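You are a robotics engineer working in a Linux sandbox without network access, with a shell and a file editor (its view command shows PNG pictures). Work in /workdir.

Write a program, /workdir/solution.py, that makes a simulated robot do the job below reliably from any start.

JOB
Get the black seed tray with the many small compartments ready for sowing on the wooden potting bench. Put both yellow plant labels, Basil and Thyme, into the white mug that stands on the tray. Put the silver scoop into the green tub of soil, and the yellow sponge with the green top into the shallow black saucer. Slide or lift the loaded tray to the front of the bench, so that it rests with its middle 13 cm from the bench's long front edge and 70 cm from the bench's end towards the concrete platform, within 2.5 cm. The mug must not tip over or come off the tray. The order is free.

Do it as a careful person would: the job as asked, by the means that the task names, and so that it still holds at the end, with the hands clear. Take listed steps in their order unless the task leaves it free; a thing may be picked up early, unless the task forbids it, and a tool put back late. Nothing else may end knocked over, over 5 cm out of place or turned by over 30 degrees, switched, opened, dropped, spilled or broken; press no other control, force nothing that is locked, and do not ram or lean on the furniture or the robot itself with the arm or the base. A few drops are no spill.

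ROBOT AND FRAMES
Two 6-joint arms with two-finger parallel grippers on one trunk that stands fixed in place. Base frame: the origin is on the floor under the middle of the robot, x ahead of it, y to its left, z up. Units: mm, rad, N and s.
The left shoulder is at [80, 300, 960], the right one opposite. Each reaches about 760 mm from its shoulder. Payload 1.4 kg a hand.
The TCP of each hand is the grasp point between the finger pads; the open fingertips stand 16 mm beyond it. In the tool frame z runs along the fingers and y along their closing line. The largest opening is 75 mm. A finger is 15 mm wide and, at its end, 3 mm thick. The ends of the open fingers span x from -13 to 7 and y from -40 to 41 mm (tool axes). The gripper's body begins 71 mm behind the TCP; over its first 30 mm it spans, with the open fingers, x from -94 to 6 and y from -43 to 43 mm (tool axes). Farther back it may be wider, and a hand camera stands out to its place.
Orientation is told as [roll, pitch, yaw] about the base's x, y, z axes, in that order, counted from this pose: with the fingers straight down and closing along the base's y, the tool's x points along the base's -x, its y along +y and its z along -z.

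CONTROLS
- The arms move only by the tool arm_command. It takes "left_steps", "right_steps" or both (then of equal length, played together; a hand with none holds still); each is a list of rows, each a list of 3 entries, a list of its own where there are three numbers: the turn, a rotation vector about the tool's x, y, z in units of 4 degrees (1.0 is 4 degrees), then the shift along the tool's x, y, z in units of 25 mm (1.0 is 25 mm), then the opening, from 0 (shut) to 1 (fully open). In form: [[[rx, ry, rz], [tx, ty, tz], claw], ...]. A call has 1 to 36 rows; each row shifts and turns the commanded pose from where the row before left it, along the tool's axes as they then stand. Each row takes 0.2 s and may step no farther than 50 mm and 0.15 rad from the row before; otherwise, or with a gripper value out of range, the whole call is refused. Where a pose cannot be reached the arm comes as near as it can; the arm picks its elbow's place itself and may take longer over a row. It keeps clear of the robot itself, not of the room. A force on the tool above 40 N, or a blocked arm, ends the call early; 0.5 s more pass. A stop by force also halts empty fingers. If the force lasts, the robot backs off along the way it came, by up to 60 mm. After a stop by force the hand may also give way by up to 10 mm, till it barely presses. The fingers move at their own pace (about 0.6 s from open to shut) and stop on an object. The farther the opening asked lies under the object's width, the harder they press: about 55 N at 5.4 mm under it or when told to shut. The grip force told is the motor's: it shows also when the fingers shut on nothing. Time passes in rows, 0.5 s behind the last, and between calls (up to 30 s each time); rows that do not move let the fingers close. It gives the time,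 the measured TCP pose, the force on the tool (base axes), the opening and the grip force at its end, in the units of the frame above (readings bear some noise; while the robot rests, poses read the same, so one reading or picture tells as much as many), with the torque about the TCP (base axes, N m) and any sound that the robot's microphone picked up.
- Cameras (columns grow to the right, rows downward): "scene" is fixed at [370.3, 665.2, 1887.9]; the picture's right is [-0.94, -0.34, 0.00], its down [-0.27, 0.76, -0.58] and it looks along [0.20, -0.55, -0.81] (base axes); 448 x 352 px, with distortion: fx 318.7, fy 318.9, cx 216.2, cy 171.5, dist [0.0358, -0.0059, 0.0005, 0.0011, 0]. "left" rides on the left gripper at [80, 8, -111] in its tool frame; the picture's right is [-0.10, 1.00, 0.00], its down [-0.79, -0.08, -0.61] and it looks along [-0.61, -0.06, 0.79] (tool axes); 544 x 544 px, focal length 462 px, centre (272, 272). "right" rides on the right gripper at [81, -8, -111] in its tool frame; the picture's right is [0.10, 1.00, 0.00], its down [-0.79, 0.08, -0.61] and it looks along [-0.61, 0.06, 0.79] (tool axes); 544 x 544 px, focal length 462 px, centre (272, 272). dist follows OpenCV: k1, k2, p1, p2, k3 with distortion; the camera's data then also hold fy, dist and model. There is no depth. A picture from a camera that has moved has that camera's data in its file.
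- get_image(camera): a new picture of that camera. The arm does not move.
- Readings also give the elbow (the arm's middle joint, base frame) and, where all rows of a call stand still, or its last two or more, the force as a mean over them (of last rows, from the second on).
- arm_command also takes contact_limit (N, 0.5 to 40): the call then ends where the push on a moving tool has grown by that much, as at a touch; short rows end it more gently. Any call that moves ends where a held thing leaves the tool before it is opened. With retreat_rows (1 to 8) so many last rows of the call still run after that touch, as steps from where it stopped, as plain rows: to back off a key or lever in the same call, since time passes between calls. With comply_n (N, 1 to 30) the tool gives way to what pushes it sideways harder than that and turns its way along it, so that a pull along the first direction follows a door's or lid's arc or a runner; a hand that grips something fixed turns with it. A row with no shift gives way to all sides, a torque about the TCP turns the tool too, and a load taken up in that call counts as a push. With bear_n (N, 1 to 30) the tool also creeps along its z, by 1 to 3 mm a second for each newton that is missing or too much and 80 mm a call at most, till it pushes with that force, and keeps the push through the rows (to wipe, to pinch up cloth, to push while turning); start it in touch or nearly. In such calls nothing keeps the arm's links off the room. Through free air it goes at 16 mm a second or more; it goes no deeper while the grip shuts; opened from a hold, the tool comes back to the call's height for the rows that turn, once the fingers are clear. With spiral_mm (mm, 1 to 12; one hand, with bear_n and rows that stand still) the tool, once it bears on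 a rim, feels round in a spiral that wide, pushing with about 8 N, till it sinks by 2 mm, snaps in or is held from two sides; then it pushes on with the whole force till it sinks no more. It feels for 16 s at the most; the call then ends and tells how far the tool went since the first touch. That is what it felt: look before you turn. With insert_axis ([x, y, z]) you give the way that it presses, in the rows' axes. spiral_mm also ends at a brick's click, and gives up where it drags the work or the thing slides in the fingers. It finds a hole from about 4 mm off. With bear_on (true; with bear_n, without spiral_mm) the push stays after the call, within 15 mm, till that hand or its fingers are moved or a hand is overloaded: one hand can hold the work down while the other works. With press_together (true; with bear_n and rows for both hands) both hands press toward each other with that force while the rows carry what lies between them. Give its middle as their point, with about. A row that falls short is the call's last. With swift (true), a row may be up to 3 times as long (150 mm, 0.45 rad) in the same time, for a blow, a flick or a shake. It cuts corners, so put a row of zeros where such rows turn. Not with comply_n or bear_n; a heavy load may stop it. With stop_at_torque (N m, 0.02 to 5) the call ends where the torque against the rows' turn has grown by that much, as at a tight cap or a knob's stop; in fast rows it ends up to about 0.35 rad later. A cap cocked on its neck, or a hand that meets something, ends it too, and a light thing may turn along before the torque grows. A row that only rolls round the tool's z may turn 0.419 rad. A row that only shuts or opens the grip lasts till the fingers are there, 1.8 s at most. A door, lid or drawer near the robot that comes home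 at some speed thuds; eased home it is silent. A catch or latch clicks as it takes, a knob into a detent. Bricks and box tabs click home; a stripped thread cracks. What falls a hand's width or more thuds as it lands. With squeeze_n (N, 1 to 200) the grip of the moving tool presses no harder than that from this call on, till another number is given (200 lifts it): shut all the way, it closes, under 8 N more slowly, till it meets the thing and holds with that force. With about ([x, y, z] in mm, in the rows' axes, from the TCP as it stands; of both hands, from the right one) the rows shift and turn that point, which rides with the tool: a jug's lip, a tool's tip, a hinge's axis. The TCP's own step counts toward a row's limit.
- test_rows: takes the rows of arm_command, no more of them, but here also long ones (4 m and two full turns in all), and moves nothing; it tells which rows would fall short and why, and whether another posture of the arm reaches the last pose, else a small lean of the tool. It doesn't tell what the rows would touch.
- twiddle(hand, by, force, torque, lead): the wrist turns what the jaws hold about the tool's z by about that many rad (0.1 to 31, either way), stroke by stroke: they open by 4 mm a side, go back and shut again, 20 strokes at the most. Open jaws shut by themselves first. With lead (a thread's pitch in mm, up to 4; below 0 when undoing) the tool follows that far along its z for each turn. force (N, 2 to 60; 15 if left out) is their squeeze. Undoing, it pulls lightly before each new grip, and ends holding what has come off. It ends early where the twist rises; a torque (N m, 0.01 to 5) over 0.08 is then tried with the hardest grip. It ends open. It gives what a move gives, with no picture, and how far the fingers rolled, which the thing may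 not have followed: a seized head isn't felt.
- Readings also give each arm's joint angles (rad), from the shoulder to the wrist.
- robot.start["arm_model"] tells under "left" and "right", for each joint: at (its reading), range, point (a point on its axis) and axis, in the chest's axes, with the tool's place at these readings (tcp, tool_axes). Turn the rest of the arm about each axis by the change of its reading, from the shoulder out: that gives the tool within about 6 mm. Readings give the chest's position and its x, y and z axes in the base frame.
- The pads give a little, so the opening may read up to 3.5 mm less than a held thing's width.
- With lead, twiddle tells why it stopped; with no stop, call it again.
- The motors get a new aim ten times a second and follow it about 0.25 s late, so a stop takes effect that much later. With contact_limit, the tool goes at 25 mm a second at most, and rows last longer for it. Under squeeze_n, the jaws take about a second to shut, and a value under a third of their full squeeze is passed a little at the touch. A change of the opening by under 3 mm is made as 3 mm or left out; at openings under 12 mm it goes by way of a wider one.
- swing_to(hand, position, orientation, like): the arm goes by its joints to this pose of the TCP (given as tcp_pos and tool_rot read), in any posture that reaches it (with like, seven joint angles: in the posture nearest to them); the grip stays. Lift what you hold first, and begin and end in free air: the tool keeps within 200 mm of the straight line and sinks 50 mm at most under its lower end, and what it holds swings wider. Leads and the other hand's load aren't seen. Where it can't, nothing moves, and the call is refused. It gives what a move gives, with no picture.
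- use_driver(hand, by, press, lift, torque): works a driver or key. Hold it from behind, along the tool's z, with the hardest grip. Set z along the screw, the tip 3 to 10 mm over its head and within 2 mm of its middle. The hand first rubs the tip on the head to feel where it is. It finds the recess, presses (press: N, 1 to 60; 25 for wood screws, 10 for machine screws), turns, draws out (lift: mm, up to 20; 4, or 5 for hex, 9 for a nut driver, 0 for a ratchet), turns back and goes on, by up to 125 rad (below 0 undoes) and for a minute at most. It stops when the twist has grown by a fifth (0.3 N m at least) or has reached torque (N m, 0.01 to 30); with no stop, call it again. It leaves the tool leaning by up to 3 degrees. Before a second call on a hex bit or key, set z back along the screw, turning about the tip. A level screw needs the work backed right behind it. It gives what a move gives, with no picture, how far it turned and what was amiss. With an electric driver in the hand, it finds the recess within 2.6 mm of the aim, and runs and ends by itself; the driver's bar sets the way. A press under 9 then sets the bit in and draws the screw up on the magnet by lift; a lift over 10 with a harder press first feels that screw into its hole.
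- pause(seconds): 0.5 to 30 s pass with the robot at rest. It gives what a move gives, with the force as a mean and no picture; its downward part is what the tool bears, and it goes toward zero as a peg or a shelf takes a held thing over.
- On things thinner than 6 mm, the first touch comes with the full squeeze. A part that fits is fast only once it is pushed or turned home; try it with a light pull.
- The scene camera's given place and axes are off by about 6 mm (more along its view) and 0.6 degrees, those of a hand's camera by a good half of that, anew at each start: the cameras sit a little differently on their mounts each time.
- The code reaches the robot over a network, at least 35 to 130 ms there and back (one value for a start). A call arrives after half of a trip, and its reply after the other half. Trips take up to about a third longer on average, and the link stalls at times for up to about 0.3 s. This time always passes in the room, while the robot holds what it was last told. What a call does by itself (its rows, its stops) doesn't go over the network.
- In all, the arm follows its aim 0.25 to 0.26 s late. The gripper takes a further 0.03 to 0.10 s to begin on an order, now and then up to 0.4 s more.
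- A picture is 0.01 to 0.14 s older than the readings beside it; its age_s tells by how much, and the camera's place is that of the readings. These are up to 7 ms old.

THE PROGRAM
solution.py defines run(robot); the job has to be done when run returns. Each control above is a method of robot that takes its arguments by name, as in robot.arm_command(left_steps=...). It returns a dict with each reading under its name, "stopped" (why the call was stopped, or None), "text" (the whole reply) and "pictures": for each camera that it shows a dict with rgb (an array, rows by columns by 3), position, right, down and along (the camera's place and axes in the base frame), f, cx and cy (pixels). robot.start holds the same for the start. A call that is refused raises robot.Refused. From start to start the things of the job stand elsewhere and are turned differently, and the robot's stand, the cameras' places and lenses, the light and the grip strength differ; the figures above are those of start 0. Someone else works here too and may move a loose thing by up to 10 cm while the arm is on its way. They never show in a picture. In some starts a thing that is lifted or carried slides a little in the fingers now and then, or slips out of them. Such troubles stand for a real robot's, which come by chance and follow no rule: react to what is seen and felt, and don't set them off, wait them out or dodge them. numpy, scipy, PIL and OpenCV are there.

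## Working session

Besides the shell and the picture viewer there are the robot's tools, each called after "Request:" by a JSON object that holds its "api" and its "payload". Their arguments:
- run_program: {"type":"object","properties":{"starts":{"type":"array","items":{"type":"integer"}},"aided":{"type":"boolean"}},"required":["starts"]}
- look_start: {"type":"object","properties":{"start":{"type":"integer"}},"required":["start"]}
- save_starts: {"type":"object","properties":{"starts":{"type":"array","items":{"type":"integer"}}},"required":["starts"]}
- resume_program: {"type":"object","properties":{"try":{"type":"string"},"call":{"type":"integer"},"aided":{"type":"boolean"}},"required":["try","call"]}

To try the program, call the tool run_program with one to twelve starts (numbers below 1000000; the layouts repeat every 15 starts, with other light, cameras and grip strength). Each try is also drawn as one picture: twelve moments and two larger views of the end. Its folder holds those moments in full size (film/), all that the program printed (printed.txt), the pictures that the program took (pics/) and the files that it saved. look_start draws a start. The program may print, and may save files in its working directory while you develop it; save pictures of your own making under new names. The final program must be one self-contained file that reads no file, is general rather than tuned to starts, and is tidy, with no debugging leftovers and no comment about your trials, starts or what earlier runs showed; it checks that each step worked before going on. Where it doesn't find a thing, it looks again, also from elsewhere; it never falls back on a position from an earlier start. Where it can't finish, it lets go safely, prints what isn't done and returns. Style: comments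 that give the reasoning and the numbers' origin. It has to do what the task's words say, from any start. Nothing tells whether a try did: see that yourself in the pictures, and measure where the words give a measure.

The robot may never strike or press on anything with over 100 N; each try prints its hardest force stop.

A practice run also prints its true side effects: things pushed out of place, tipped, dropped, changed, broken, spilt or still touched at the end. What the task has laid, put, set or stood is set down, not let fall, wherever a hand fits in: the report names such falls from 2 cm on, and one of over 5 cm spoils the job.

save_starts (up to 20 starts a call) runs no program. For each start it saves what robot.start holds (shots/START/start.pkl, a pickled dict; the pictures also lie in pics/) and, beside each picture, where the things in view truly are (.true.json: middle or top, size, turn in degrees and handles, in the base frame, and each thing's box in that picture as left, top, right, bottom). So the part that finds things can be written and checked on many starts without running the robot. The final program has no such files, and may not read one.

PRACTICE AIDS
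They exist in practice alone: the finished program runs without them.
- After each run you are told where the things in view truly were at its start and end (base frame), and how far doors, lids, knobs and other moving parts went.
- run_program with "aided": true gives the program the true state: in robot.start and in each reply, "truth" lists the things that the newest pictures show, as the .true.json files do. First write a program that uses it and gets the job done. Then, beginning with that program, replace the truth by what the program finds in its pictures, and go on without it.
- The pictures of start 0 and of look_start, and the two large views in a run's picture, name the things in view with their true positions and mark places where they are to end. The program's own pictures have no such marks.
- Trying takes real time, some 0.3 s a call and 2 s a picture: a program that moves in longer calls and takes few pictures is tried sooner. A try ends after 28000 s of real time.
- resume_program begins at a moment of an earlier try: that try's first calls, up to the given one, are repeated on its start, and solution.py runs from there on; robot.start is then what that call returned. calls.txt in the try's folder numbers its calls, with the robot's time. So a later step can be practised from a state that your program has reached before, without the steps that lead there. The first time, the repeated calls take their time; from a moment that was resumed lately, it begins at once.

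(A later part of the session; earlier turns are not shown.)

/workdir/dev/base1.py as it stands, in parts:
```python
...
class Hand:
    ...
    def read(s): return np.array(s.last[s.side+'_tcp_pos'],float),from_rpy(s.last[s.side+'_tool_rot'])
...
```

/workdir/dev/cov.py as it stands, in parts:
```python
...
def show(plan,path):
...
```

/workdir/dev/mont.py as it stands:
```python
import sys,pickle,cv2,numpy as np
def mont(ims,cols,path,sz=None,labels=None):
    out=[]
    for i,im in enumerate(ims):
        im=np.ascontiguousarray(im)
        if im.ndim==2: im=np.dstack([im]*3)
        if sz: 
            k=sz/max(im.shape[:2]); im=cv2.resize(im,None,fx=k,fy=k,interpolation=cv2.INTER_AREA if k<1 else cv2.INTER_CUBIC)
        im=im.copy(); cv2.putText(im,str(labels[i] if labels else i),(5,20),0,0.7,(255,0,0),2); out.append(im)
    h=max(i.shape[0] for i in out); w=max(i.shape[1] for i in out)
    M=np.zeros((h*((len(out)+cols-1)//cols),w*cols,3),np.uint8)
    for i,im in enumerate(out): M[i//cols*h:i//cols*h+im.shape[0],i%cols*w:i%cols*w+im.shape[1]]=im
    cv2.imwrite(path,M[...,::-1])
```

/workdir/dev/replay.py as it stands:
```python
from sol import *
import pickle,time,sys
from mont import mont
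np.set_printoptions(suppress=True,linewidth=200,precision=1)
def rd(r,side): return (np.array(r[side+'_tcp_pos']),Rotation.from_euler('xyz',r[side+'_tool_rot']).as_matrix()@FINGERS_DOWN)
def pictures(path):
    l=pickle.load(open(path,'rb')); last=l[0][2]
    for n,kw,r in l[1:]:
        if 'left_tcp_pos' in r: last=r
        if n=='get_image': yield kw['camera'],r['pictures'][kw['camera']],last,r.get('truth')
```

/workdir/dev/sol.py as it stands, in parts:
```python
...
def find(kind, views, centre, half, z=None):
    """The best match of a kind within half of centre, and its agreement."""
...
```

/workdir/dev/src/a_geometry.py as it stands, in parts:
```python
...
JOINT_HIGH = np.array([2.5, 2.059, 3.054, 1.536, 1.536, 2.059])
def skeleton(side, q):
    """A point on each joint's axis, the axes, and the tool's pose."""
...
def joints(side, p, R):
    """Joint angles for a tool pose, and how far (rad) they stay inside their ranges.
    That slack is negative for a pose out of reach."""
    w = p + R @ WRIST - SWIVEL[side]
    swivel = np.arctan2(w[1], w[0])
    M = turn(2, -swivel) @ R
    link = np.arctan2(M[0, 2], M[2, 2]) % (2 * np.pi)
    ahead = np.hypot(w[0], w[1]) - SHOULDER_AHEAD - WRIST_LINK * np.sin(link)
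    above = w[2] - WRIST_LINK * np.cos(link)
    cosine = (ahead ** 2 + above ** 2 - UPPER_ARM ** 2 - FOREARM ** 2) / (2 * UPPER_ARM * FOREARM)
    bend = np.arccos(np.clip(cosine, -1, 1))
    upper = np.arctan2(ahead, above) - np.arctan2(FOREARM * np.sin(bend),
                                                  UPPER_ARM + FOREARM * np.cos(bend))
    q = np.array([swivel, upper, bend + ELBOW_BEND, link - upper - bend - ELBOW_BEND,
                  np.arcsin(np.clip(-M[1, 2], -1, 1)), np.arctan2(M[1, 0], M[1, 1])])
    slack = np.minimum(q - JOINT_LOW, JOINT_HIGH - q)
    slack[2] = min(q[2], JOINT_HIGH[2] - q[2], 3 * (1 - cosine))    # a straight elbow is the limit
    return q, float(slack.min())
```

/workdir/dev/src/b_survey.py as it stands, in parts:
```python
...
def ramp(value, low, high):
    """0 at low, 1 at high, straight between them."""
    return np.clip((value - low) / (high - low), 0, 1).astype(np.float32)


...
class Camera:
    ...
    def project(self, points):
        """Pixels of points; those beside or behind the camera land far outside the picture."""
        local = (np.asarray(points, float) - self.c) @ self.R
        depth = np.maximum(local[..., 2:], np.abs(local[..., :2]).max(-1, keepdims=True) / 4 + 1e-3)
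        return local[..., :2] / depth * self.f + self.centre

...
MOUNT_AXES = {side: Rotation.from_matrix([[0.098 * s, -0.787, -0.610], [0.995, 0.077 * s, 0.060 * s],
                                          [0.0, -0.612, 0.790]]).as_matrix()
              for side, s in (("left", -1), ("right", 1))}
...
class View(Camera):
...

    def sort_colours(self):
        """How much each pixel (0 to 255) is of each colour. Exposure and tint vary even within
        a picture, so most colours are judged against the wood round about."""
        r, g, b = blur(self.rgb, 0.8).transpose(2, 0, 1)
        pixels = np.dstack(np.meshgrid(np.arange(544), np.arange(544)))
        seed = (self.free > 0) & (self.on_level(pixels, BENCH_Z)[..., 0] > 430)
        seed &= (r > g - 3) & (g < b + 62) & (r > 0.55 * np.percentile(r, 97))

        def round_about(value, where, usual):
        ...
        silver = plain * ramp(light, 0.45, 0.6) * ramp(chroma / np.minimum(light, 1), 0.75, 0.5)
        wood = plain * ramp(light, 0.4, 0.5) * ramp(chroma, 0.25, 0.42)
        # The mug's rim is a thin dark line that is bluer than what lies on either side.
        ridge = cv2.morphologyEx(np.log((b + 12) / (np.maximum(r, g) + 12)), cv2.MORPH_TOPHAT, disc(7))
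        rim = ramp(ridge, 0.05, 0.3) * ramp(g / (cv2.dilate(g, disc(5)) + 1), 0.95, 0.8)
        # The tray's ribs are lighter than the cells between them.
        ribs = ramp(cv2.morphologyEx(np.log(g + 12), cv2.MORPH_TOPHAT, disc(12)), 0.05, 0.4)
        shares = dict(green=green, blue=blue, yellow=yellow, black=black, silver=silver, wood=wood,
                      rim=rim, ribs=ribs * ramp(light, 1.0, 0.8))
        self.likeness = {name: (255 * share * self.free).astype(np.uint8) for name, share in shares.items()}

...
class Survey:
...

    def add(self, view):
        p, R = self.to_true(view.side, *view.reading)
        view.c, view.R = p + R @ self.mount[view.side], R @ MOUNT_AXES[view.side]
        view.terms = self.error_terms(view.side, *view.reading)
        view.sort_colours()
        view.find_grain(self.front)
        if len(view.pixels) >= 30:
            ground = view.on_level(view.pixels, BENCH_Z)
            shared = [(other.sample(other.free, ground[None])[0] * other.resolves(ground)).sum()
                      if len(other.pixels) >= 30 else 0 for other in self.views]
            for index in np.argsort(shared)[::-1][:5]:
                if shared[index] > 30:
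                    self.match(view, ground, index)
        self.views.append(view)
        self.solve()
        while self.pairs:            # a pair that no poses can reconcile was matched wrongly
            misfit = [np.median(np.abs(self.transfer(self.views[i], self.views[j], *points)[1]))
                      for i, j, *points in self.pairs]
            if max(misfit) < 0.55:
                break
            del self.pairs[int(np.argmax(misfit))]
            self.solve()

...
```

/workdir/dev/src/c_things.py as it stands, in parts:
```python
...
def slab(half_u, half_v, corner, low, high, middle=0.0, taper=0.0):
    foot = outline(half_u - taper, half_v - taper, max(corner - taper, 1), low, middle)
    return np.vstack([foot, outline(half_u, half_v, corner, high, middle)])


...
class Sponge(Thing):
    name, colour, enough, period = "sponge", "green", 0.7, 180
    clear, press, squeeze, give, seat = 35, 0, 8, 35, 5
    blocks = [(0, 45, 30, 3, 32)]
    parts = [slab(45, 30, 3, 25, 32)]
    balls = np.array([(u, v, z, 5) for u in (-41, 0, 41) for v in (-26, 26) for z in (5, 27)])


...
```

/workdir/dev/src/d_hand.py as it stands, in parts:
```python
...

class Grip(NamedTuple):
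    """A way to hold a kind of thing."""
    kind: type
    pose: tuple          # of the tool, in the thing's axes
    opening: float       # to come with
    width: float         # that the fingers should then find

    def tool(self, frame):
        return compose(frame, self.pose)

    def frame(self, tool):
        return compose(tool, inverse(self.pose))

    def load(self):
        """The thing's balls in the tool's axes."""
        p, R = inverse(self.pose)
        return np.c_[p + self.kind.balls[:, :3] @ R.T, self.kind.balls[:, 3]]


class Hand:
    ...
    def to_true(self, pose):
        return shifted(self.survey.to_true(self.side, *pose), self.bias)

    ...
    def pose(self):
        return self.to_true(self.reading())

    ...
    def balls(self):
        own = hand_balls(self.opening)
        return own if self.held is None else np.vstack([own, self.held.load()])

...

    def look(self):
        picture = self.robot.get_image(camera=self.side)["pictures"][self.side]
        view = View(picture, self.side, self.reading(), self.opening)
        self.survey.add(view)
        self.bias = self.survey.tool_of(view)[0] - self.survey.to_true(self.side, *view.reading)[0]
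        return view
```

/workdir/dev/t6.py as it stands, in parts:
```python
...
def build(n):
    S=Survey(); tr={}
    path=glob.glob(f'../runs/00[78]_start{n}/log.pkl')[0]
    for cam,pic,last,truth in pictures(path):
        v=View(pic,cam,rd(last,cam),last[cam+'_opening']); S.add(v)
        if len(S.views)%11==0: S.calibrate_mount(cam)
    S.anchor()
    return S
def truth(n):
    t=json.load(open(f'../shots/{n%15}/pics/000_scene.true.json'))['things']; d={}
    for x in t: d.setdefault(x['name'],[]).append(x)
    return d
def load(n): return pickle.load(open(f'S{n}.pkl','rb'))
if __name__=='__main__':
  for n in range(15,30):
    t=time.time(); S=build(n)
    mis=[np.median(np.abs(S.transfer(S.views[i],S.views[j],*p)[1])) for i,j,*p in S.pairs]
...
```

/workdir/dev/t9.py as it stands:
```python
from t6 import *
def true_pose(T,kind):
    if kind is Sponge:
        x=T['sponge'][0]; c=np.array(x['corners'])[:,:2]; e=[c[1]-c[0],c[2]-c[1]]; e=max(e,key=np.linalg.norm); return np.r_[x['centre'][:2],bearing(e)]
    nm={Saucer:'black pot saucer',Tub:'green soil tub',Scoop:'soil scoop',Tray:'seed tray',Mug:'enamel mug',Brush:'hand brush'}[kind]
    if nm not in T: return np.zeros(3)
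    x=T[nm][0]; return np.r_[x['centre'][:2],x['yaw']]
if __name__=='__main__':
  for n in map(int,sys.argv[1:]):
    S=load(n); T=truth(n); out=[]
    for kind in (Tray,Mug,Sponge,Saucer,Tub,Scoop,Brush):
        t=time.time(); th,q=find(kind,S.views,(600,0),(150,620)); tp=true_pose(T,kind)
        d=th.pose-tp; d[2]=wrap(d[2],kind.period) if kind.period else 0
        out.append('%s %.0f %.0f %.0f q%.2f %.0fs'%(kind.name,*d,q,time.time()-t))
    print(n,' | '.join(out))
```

Request:
{"api": "run_program", "payload": {"starts": [17,19], "aided": true}}

```text
start 17: the program ran to its end; ended at 376 s after 181 calls; force stops 0; side effects: none; picture: runs/010_start17/film.png
truly, at the start (base frame, mm): plant label middle [509.0, -170.0, 883.0], turned -2.0 degrees; enamel mug middle [645.0, 35.0, 970.0], turned 0.0 degrees; plant label middle [520.0, -230.0, 881.0], turned 0.0 degrees; soil scoop middle [487.0, 408.0, 901.0], turned 93.0 degrees; green soil tub middle [680.0, 420.0, 926.0], turned -177.0 degrees; sponge middle [672.0, -164.0, 896.0]; black pot saucer middle [630.0, -350.0, 892.0], turned 0.0 degrees; seed tray middle [650.0, 80.0, 905.0], turned 6.0 degrees; potting bench top top [760.0, -130.0, 880.0], turned -90.0 degrees; hand brush middle [540.0, -550.0, 919.0], turned -88.0 degrees; right potting bench drawer middle [680.0, -452.0, 741.0], slid to -0.0 (shut 0.0, open 385.0); left potting bench drawer middle [680.0, 193.0, 741.0], slid to 0.0 (shut 0.0, open 385.0)
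truly, at the end (base frame, mm): plant label middle [630.0, 29.0, 977.0], turned -58.0 degrees; enamel mug middle [645.0, 34.0, 970.0], turned -1.0 degrees; plant label middle [625.0, 38.0, 980.0], turned -80.0 degrees; soil scoop middle [487.0, 408.0, 901.0], turned 93.0 degrees; green soil tub middle [680.0, 420.0, 926.0], turned -177.0 degrees; sponge middle [671.0, -164.0, 896.0]; black pot saucer middle [630.0, -350.0, 892.0], turned 0.0 degrees; seed tray middle [650.0, 80.0, 905.0], turned 6.0 degrees; potting bench top top [760.0, -130.0, 880.0], turned -90.0 degrees; measuring jug middle [870.0, -230.0, 952.0], turned -60.0 degrees; hand brush middle [540.0, -550.0, 919.0], turned -88.0 degrees; small spray bottle middle [940.0, -50.0, 992.0], turned -80.0 degrees
truly, parts that move: right potting bench drawer slides from 0 (shut) to 385 (open) mm: -0 at the start, -0 to -0 on the way, -0 at the end; left potting bench drawer slides from 0 (shut) to 385 (open) mm: 0 at the start, 0 to 0 on the way, 0 at the end; small spray bottle trigger turns from 0 (shut) to 20 (open) degrees: -0 at the start, -0 to -0 on the way, -0 at the end
.35 False
above t 204.7 true [ 613.9   49.9 1112.5] read-aim [-0.7 -3.2  1.5] [-0.1 -0.3  0.2] roll 75.1 F [-5.2, -2.8, -2.0] open 34.9 25.8 None []
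  above truth [(array([-2., -3., 96.]), 52, [934.0, 1019.0]), (array([ -5.,   3., 200.]), 75, [1029.0, 1131.0])] believed [ -4.2  -2.2 194.3]
inside t 209.9 true [ 614.7   50.2 1056.3] read-aim [ 0.5 -0.9  6.7] [ 0.  -0.6  0.2] roll 75.2 F [-1.1, 0.7, 1.1] open 34.9 25.5 None []
  inside truth [(array([-2., -3., 96.]), 52, [934.0, 1019.0]), (array([ -4.,   5., 144.]), 75, [973.0, 1075.0])] believed [ -3.3  -1.7 138. ]
  released truth [(array([ 1., -5., 97.]), 53, [932.0, 1021.0]), (array([ -4.,   4., 100.]), 61, [928.0, 1032.0])] believed None
plan right sponge [ 0.  0. 21.] [-45.   0.  -0.]
confirm sponge [-0.8 -1.   0.5] 0.87 True
over t 237.8 true [ 671.9 -161.9  936.1] read-aim [ 2.5 -2.  -4.9] [-0.3  0.3  0.1] roll -0.1 F [2.2, -0.5, 0.6] open 74.9 0.1 None []
down t 240.6 true [ 669.8 -162.3  899.7] read-aim [ 1.  -2.5 -6.2] [-0.3  0.6  0. ] roll 0.1 F [6.0, 0.7, 1.0] open 74.9 0.0 None []
confirm sponge [-2.1  0.9 -1.1] 0.6 True
sponge [ 671.4 -161.8   32. ] 1.0
plan right sponge [ 0.  0. 21.] [-45.   0.  -0.]
confirm sponge [-0.9 -0.1  1.1] 0.84 True
over t 275.7 true [ 671.4 -161.5  939.7] read-aim [ 1.  -2.1 -0.6] [-0.2 -0.   0.1] roll -0.1 F [-4.8, -0.7, -2.3] open 74.9 0.0 None []
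down t 281.2 true [ 670.  -161.5  898.1] read-aim [  0.8  -2.  -12.6] [-0.1  1.1 -0. ] roll 0.2 F [3.4, -0.1, -1.2] open 74.9 0.1 None []
confirm sponge [-2.4  0.8 -2.2] 0.64 True
sponge [ 671.1 -161.8   30.2] 0.99
plan right sponge [ 0.  0. 21.] [-45.   0.  -0.]
confirm sponge [-1.  -0.5  1. ] 0.82 True
over t 312.3 true [ 671.1 -163.2  935.5] read-aim [ 1.7 -2.3  4.3] [ 0.1 -0.6  0.1] roll -0.0 F [-6.6, -1.2, -0.2] open 74.9 0.1 None []
down t 317.6 true [ 670.4 -162.5  895.7] read-aim [ 1.9 -3.1 -8.8] [-0.3  0.6  0. ] roll 0.0 F [-2.0, -0.8, -2.3] open 74.9 0.0 None []
confirm sponge [-1.4 -2.8  0.5] 0.66 True
sponge [ 671.2 -161.7   30. ] 0.99
plan right sponge [ 0.  0. 21.] [-45.   0.  -0.]
confirm sponge [-1.2 -0.5  1.2] 0.81 True
over t 350.2 true [ 669.8 -161.8  936.8] read-aim [ 1.6 -1.7 -2. ] [-0.1  0.1  0.1] roll 0.1 F [-3.8, -1.0, -0.9] open 74.9 0.0 None []
down t 355.6 true [ 670.  -162.6  899.8] read-aim [  0.3  -3.  -12.6] [-0.1  1.1  0.2] roll 0.0 F [-3.9, -0.4, -1.4] open 74.9 0.0 None []
confirm sponge [-2.5  1.  -0.4] 0.59 True
sponge [ 671.  -161.7   30. ] 0.99
FAILED the sponge could not be gripped

start 19: the program ran to its end; ended at 403 s after 193 calls; force stops 0; side effects: scoop is still touched; picture: runs/010_start19/film.png
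truly, at the start (base frame, mm): plant label middle [510.0, -170.0, 881.0], turned 1.0 degrees; enamel mug middle [597.0, 30.0, 970.0], turned 0.0 degrees; plant label middle [494.0, -221.0, 883.0], turned -76.0 degrees; soil scoop middle [487.0, 435.0, 901.0], turned 83.0 degrees; green soil tub middle [650.0, 410.0, 926.0], turned 0.0 degrees; sponge middle [646.0, -126.0, 896.0]; black pot saucer middle [630.0, -350.0, 892.0], turned 0.0 degrees; seed tray middle [602.0, 75.0, 905.0], turned 6.0 degrees; potting bench top top [760.0, -130.0, 880.0], turned -90.0 degrees; hand brush middle [540.0, -550.0, 919.0], turned -88.0 degrees; right potting bench drawer middle [680.0, -452.0, 741.0], slid to -0.0 (shut 0.0, open 385.0); left potting bench drawer middle [680.0, 193.0, 741.0], slid to 0.0 (shut 0.0, open 385.0)
truly, at the end (base frame, mm): plant label middle [579.0, 26.0, 978.0], turned -54.0 degrees; enamel mug middle [598.0, 30.0, 970.0], turned 0.0 degrees; plant label middle [580.0, 31.0, 977.0], turned -64.0 degrees; soil scoop middle [556.0, 434.0, 1106.0], turned -82.0 degrees; green soil tub middle [649.0, 410.0, 926.0], turned 0.0 degrees; sponge middle [631.0, -348.0, 900.0]; black pot saucer middle [630.0, -350.0, 892.0], turned 0.0 degrees; seed tray middle [602.0, 76.0, 905.0], turned 6.0 degrees; potting bench top top [760.0, -130.0, 880.0], turned -90.0 degrees; hand brush middle [540.0, -550.0, 919.0], turned -88.0 degrees; black plant pot middle [910.0, 300.0, 947.0], turned 20.0 degrees; black plant pot middle [920.0, 490.0, 947.0], turned 0.0 degrees
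truly, parts that move: right potting bench drawer slides from 0 (shut) to 385 (open) mm: -0 at the start, -0 to -0 on the way, -0 at the end; left potting bench drawer slides from 0 (shut) to 385 (open) mm: 0 at the start, 0 to 0 on the way, 0 at the end; desk fan vanes turns from 0 (shut) to 180 (open) degrees: 0 at the start, 0 to 0 on the way, 0 at the end; desk fan speed dial turns from 0 (shut) to 120 (open) degrees: 0 at the start, 0 to 0 on the way, 0 at the end; small spray bottle trigger turns from 0 (shut) to 20 (open) degrees: -0 at the start, -0 to -0 on the way, -0 at the end
[]
nudge to t 243.2 true [ 663.7 -145.1  904.2] read-aim [ 0.4 -1.9  4.9] [ 0.2 -0.9  0.1] roll -0.2 F [-8.4, -1.4, -1.5] open 0.0 9.6 None []
sponge [664.4 -95.9 154.5] 0.99
plan right sponge [-0.  0. 26.] [ -45.   10. -170.]
confirm sponge [-1.5  1.1  0.1] 0.99 True
over t 275.0 true [658.5 -95.  934. ] read-aim [0. 0. 0.] [0. 0. 0.] roll 9.8 F [1.4, 0.6, -0.3] open 74.6 0.0 None ['row 2 (row 2: the arm is stretched; short by 3.0 mm and 0.017 rad)']
down t 280.1 true [664.7 -96.8 912.2] read-aim [ 7.2 -5.9 20.8] [-0.6 -2.6 -0.8] roll 9.9 F [-1.6, -1.2, 3.6] open 74.8 0.2 None []
confirm sponge [ 39. -28.  42.] 0.48 True
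sponge [663.9 -96.7 161. ] 1.0
plan right sponge [-0.  0. 21.] [ -50.    0. -170.]
confirm sponge [-1.6  0.2 -1. ] 0.86 True
over t 315.9 true [663.1 -95.9 939.7] read-aim [-1.5  3.6 -1.9] [0.1 0.1 0.3] roll 0.1 F [-2.3, -0.5, 0.1] open 74.6 0.1 None []
down t 318.8 true [662.5 -96.1 901.4] read-aim [-1.2  3.9 -1.6] [ 0.2 -0.   0.3] roll 0.2 F [0.6, 0.6, 0.1] open 74.6 0.0 None []
confirm sponge [-4.  0.  0.] 0.9 True
shut t 322.6 true [660.7 -94.9 896.5] read-aim [-2.9  2.3 -6. ] [-0.1  0.5  0.2] roll -0.2 F [-2.3, -1.4, 0.7] open 54.1 4.9 None []
hold 49.5 0.92 [-4. -0.  3.] 1.0
hold 49.5 0.96 [0. 0. 0.] 0.0
confirm saucer [ 3.1 -1.5  0. ] 0.59 False
above t 334.8 true [ 627.9 -343.6  937.7] read-aim [ -2.8   2.4 -13.9] [-0.2  1.8 -0.2] roll -0.1 F [-1.9, 0.1, -1.6] open 49.5 6.2 None []
  above truth [(array([ 0.,  1., 57.]), None, None)] believed [ 0.1 -0.4 37.8]
inside t 342.3 true [ 629.9 -343.3  905.6] read-aim [-1.2  2.1  3.7] [0.2 0.5 0.2] roll 0.2 F [0.9, 0.2, 1.8] open 49.5 6.1 None []
  inside truth [(array([ 2.,  1., 26.]), None, None)] believed [2.2 0.  5.7]
  released truth [(array([ 1.,  2., 20.]), None, None)] believed None
plan left scoop [44.1  1.  24.8] [-19.  -19.8  -3.1]
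confirm scoop [ 0. -5.  0.] 0.77 True
over t 360.1 true [481.5 480.4 936.7] read-aim [-2.6 -3.8  0.1] [-0.3  0.3 -0.3] roll -19.8 F [-4.9, -2.9, -1.8] open 46.0 0.0 None []
down t 364.1 true [483.  480.7 903.5] read-aim [ 2.6 -1.6  4.2] [ 0.1 -0.5 -0.3] roll -19.8 F [0.0, 0.4, 2.3] open 46.0 0.0 None []
confirm scoop [0.2 2.  1.5] 0.79 True
shut t 366.9 true [483.6 482.2 903.7] read-aim [ 2.5 -1.2  3.9] [ 0.1 -0.6 -0.3] roll -19.9 F [-1.2, -0.4, 2.0] open 16.1 50.6 None []
hold 16.1 0.77 [-6.5  0.  18. ] 4.0
hold 16.1 0.76 [-13.5  -0.    4.5] 0.0
confirm tub [-27.   -4.2   0. ] 0.5 True
tub [830.5 407.6   0. ] 0.02
FAILED the tub is not where it was
```

```bash
cd /workdir/dev; cat > show.py <<'E'
from replay import *
import glob
# usage: show.py rundir first last [cols size]
P=list(pictures(glob.glob(f'../runs/{sys.argv[1]}*/log.pkl')[0])); print(len(P))
idx=eval(sys.argv[2]); idx=[i%len(P) for i in idx]
mont([P[i][1]['rgb'] for i in idx],int(sys.argv[3]) if len(sys.argv)>3 else 5,'a.png',int(sys.argv[4]) if len(sys.argv)>4 else 340,labels=idx)
E
python3 show.py 010_start19 "range(-20,0)"; grep -n -A16 "nudge from" ../runs/010_start19/printed.txt | head -3 | cut -c1-200; head -48 ../runs/010_start17/printed.txt | cut -c1-200 | tail -39
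```

```text
60
39:nudge from t 239.8 true [ 615.8 -175.1  906.6] read-aim [2.  0.1 6.3] [ 0.3 -0.8  0.2] roll -0.2 F [-3.2, -0.9, 0.0] open 0.0 9.9 None []
40-nudge to t 243.2 true [ 663.7 -145.1  904.2] read-aim [ 0.4 -1.9  4.9] [ 0.2 -0.9  0.1] roll -0.2 F [-8.4, -1.4, -1.5] open 0.0 9.6 None []
41-sponge [664.4 -95.9 154.5] 0.99
plan right label [37.9  0.  16.6] [-25.   0.  -0.]
confirm label [-1.1  1.2 -0.5] 0.97 True
over t 123.8 true [ 511.4 -129.4  907.8] read-aim [ 0.6 -1.7 -1.6] [-0.5  0.3 -0. ] roll 0.2 F [2.1, 0.2, 0.8] open 74.9 0.1 None []
down t 126.0 true [ 511.8 -128.9  895.7] read-aim [ 0.9 -1.2  9.5] [-0.  -0.5 -0.1] roll -0.8 F [6.5, 0.6, 5.3] open 74.9 0.1 None []
confirm label [-0.1  0.2 -0.1] 0.94 True
shut t 129.6 true [ 510.1 -128.9  895.7] read-aim [-1.1 -1.4  9. ] [ 0.1  0.  -0.2] roll -0.3 F [-1.8, -1.2, 2.8] open 60.8 20.9 None []
hold 60.8 0.9 [-3.  0.  7.] 2.0
hold 60.8 0.57 [-0.5  0.  -3. ] 8.0
confirm mug [1.8 3.8 0. ] 0.28 False
above t 159.3 true [ 632.2   40.3 1109.9] read-aim [-0.6  0.6  2.8] [-0.1 -0.2 -0.3] roll 0.1 F [-3.7, -1.0, 0.2] open 60.8 25.7 None []
  above truth [(array([ -2.,  12., 193.]), 74, [1022.0, 1124.0]), (array([-109., -265.,    1.]), 0, [880.0, 882.0])] believed [  1.9   5.6 192.6]
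inside t 165.4 true [ 631.7   41.1 1027.4] read-aim [ 0.1  0.5 12.4] [ 0.4 -1.4 -0. ] roll -0.2 F [0.1, 1.0, 1.8] open 60.8 25.8 None []
  inside truth [(array([ -2.,  13., 111.]), 74, [940.0, 1042.0]), (array([-109., -265.,    1.]), 0, [880.0, 882.0])] believed [  1.6   6.7 110.1]
  released truth [(array([-2., -3., 96.]), 52, [934.0, 1019.0]), (array([-109., -264.,    1.]), 0, [880.0, 882.0])] believed None
plan right label [35.  15.8 16.3] [-10.   0. -90.]
confirm label [0. 0. 0.] 0.98 True
over t 183.2 true [ 507.1 -193.1  908.1] read-aim [ 1.7 -0.1  5.2] [-0.2 -0.7  0.3] roll -0.1 F [-1.1, 0.5, 0.9] open 51.8 0.0 None []
down t 185.4 true [ 507.8 -192.6  894.3] read-aim [ 3.2  0.5 15.2] [-0.  -1.3  0.4] roll 0.1 F [2.2, 1.9, 6.3] open 51.8 0.1 None []
confirm label [ 0.  -0.1 -0.1] 0.97 True
shut t 188.9 true [ 508.2 -193.5  895. ] read-aim [ 3.4  0.5 15.1] [ 0.2 -1.5  0.3] roll 0.4 F [1.0, 0.1, 6.2] open 34.9 26.3 None []
hold 34.9 0.96 [ 0. -0.  1.] 0.5
hold 34.9 0.97 [0. 0. 0.] 0.0
confirm mug [1.  1.6 0. ] 0.35 False
above t 204.7 true [ 613.9   49.9 1112.5] read-aim [-0.7 -3.2  1.5] [-0.1 -0.3  0.2] roll 75.1 F [-5.2, -2.8, -2.0] open 34.9 25.8 None []
  above truth [(array([-2., -3., 96.]), 52, [934.0, 1019.0]), (array([ -5.,   3., 200.]), 75, [1029.0, 1131.0])] believed [ -4.2  -2.2 194.3]
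inside t 209.9 true [ 614.7   50.2 1056.3] read-aim [ 0.5 -0.9  6.7] [ 0.  -0.6  0.2] roll 75.2 F [-1.1, 0.7, 1.1] open 34.9 25.5 None []
  inside truth [(array([-2., -3., 96.]), 52, [934.0, 1019.0]), (array([ -4.,   5., 144.]), 75, [973.0, 1075.0])] believed [ -3.3  -1.7 138. ]
  released truth [(array([ 1., -5., 97.]), 53, [932.0, 1021.0]), (array([ -4.,   4., 100.]), 61, [928.0, 1032.0])] believed None
plan right sponge [ 0.  0. 21.] [-45.   0.  -0.]
confirm sponge [-0.8 -1.   0.5] 0.87 True
over t 237.8 true [ 671.9 -161.9  936.1] read-aim [ 2.5 -2.  -4.9] [-0.3  0.3  0.1] roll -0.1 F [2.2, -0.5, 0.6] open 74.9 0.1 None []
down t 240.6 true [ 669.8 -162.3  899.7] read-aim [ 1.  -2.5 -6.2] [-0.3  0.6  0. ] roll 0.1 F [6.0, 0.7, 1.0] open 74.9 0.0 None []
confirm sponge [-2.1  0.9 -1.1] 0.6 True
sponge [ 671.4 -161.8   32. ] 1.0
plan right sponge [ 0.  0. 21.] [-45.   0.  -0.]
confirm sponge [-0.9 -0.1  1.1] 0.84 True
over t 275.7 true [ 671.4 -161.5  939.7] read-aim [ 1.  -2.1 -0.6] [-0.2 -0.   0.1] roll -0.1 F [-4.8, -0.7, -2.3] open 74.9 0.0 None []
down t 281.2 true [ 670.  -161.5  898.1] read-aim [  0.8  -2.  -12.6] [-0.1  1.1 -0. ] roll 0.2 F [3.4, -0.1, -1.2] open 74.9 0.1 None []
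confirm sponge [-2.4  0.8 -2.2] 0.64 True
```

View /workdir/dev/a.png

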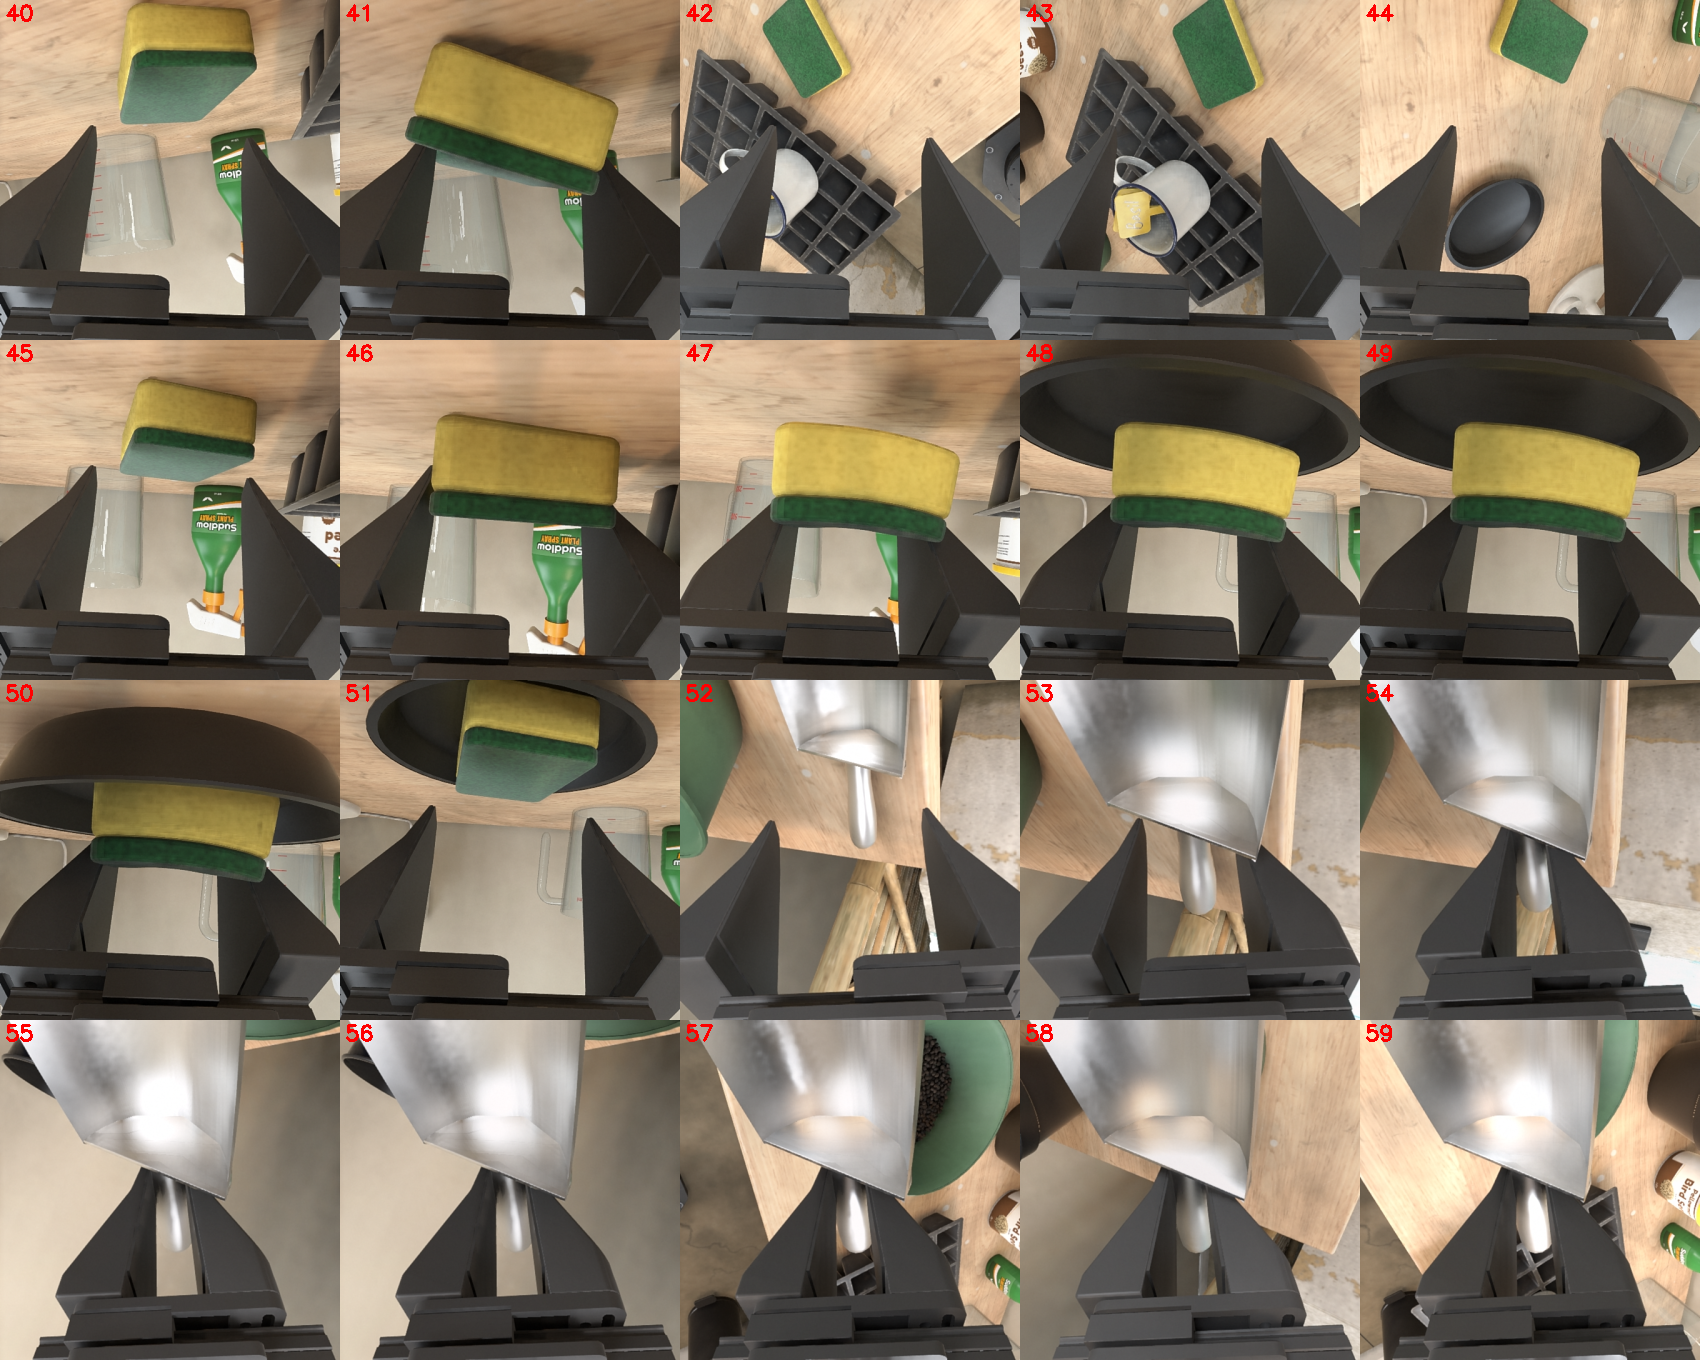

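```bash
cd /workdir/dev; python3 - <<'E'
import pickle,glob
l=pickle.load(open('../runs/010_start19/log.pkl','rb'))
for n,kw,r in l:
    if any('reach' in k for k in r): print(n,{k:v for k,v in r.items() if 'reach' in k}, r['text'][-500:])
E
python3 - <<'E'
p='/workdir/dev/src/a_geometry.py'; s=open(p).read()
s=s.replace("slack[2] = min(q[2], JOINT_HIGH[2] - q[2], 3 * (1 - cosine))    # a straight elbow is the limit",
"slack[2] = min(JOINT_HIGH[2] - q[2], 1.5 * (1 - cosine))    # 0.1 is 9 mm short of a straight elbow")
open(p,'w').write(s)
p='/workdir/dev/src/b_survey.py'; s=open(p).read()
s=s.replace('''                      rim=rim, ribs=ribs * ramp(light, 1.0, 0.8))''','''                      sponge=green + yellow, rim=rim, ribs=ribs * ramp(light, 1.0, 0.8))''')
s=s.replace('''    def sort_colours(self):''','''    def hide(self, balls):
        """Leaves out the pixels behind balls (x, y, z, radius), such as those round the other arm."""
        self.free = self.free.copy()
        depths = (balls[:, :3] - self.c) @ self.R[:, 2]
        for pixel, depth, radius in zip(self.project(balls[:, :3]), depths, balls[:, 3]):
            if depth > radius:
                cv2.circle(self.free, tuple(int(n) for n in pixel), int(self.f * radius / depth), 0, -1)

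    def sort_colours(self):''')
s=s.replace('''    def add(self, view):
        p, R = self.to_true(view.side, *view.reading)
        view.c, view.R = p + R @ self.mount[view.side], R @ MOUNT_AXES[view.side]
''','''    def add(self, view, hidden):
        p, R = self.to_true(view.side, *view.reading)
        view.c, view.R = p + R @ self.mount[view.side], R @ MOUNT_AXES[view.side]
        view.hide(hidden)
''')
open(p,'w').write(s)
p='/workdir/dev/src/c_things.py'; s=open(p).read()
s=s.replace('"sponge", "green", 0.7, 180','"sponge", "sponge", 0.65, 180').replace("parts = [slab(45, 30, 3, 25, 32)]","parts = [slab(45, 30, 3, 0, 32)]")
open(p,'w').write(s)
p='/workdir/dev/src/d_hand.py'; s=open(p).read()
s=s.replace('''class Grip(NamedTuple):''','''class Arm:
    """The balls round an arm and what it holds, with the tool at a pose."""

    def __init__(self, hand, pose):
        points, own = skeleton(hand.side, joints(hand.side, *pose)[0])[0], hand.balls()
        links = np.vstack([np.linspace(a, b, 7) for a, b in zip(points[1:4], points[2:5])])
        self.balls = np.vstack([np.c_[links, np.full(len(links), 42)],
                                np.c_[pose[0] + own[:, :3] @ pose[1].T, own[:, 3]]])

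    def outside(self, points):
        return (cdist(points, self.balls[:, :3]) - self.balls[:, 3]).min(1)

    def gap(self, other):
        return (self.outside(other.balls[:, :3]) - other.balls[:, 3]).min()


class Grip(NamedTuple):''')
s=s.replace('''    def look(self):
        picture''','''    def look(self, hidden=np.zeros((0, 4))):
        picture''').replace("self.survey.add(view)","self.survey.add(view, hidden)")
open(p,'w').write(s)
p='/workdir/dev/t6.py'; s=open(p).read()
s=s.replace("S.add(v)","S.add(v,np.zeros((0,4)))").replace("def load(n): return pickle.load(open(f'S{n}.pkl','rb'))","""def load(n):
    S=pickle.load(open(f'S{n}.pkl','rb'))
    for v in S.views: v.sort_colours()
    return S""")
open(p,'w').write(s)
E
python3 build.py; cat > t12.py <<'E'
from t9 import *
for n in map(int,sys.argv[1:]):
    S=load(n); T=truth(n); _,th=pickle.load(open(f'T{n}.pkl','rb'))
    t,q=find(Sponge,S.views,(630,0),(160,580)); print(n,t.pose-th[Sponge].pose,round(q,2))
E
python3 t12.py $(seq 15 22) > o1.txt & python3 t12.py $(seq 23 29) > o2.txt; wait; cat o1.txt o2.txt
```

```text
arm_command {'right hand out of reach, approached as far as the arm can': 'row 3 (row 3: the arm is stretched; short by 5.0 mm and 0.0 rad)'} _contact_force: [-1.2, 0.3, 1.4]
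right_wrist_torque: [-0.04, 0.04, -0.07]
right_opening: 74.6
right_grip_force: 0.0
right_joint angles: [0.375, 1.176, 0.0, 0.3, 0.96, 1.925, 0.576]
right_elbow: [305.0, -204.2, 1061.0]
right hand out of reach, approached as far as the arm can: row 3 (row 3: the arm is stretched; short by 5.0 mm and 0.0 rad)
right joints allow a turn about the tool's z of: [0.0, 0.0]
chest position: [-0.1, 0.0, 960.1]
chest axes: [[1.0, 0.0, 0.0], [0.0, 1.0, 0.0], [0.0, 0.0, 1.0]]
arm_command {'right hand out of reach, approached as far as the arm can': 'row 1 (row 1: the arm is stretched; short by 5.0 mm and 0.017 rad)'} _force: [-3.5, -0.6, 1.3]
right_wrist_torque: [0.07, -0.08, -0.08]
right_opening: 74.6
right_grip_force: 0.1
right_joint angles: [0.372, 1.182, 0.0, 0.274, 0.941, 1.918, 0.567]
right_elbow: [306.1, -204.0, 1059.8]
right hand out of reach, approached as far as the arm can: row 1 (row 1: the arm is stretched; short by 5.0 mm and 0.017 rad)
right joints allow a turn about the tool's z of: [1.396, 0.0]
chest position: [-0.1, 0.0, 960.1]
chest axes: [[1.0, 0.0, 0.0], [0.0, 1.0, 0.0], [0.0, 0.0, 1.0]]
arm_command {'right hand out of reach, approached as far as the arm can': 'row 2 (row 2: the arm is stretched; short by 3.0 mm and 0.017 rad)'} ntact_force: [1.4, 0.6, -0.3]
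right_wrist_torque: [0.01, 0.02, -0.05]
right_opening: 74.6
right_grip_force: 0.0
right_joint angles: [0.37, 1.21, 0.0, 0.26, 0.963, 1.913, 0.562]
right_elbow: [309.2, -203.0, 1053.0]
right hand out of reach, approached as far as the arm can: row 2 (row 2: the arm is stretched; short by 3.0 mm and 0.017 rad)
right joints allow a turn about the tool's z of: [1.396, 0.0]
chest position: [-0.1, 0.0, 960.1]
chest axes: [[1.0, 0.0, 0.0], [0.0, 1.0, 0.0], [0.0, 0.0, 1.0]]
arm_command {'right hand out of reach, approached as far as the arm can': 'row 9 (row 9: the arm is stretched; short by 7.0 mm and 0.0 rad)'} contact_force: [-3.2, -0.9, 1.7]
right_wrist_torque: [0.0, -0.1, 0.01]
right_opening: 74.6
right_grip_force: 0.0
right_joint angles: [0.367, 1.192, 0.0, 0.278, 0.937, 1.911, 0.562]
right_elbow: [308.0, -205.0, 1058.0]
right hand out of reach, approached as far as the arm can: row 9 (row 9: the arm is stretched; short by 7.0 mm and 0.0 rad)
right joints allow a turn about the tool's z of: [0.0, 0.0]
chest position: [-0.1, 0.0, 960.1]
chest axes: [[1.0, 0.0, 0.0], [0.0, 1.0, 0.0], [0.0, 0.0, 1.0]]
15 [0.2 0.  1.2] 0.98
16 [0.5 0.  0.5] 0.96
17 [ 0.5 -0.2 -0.5] 0.97
18 [-0.5 -0.5 -0.2] 0.95
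19 [ 0.5 -0.8 -1. ] 0.94
20 [0.  0.5 0.5] 0.96
21 [ 0.2 -0.8  0.2] 0.91
22 [0.8 0.  0.5] 0.97
23 [ -0.8   0.  179.8] 0.95
24 [  0.5   0.  180.5] 0.81
25 [0.  0.2 0. ] 0.94
26 [ 0. -1. -1.] 0.96
27 [-0.2 -0.2  0.8] 0.92
28 [-0.2 -0.5 -0.2] 0.95
29 [0.  0.5 0.2] 0.93
```

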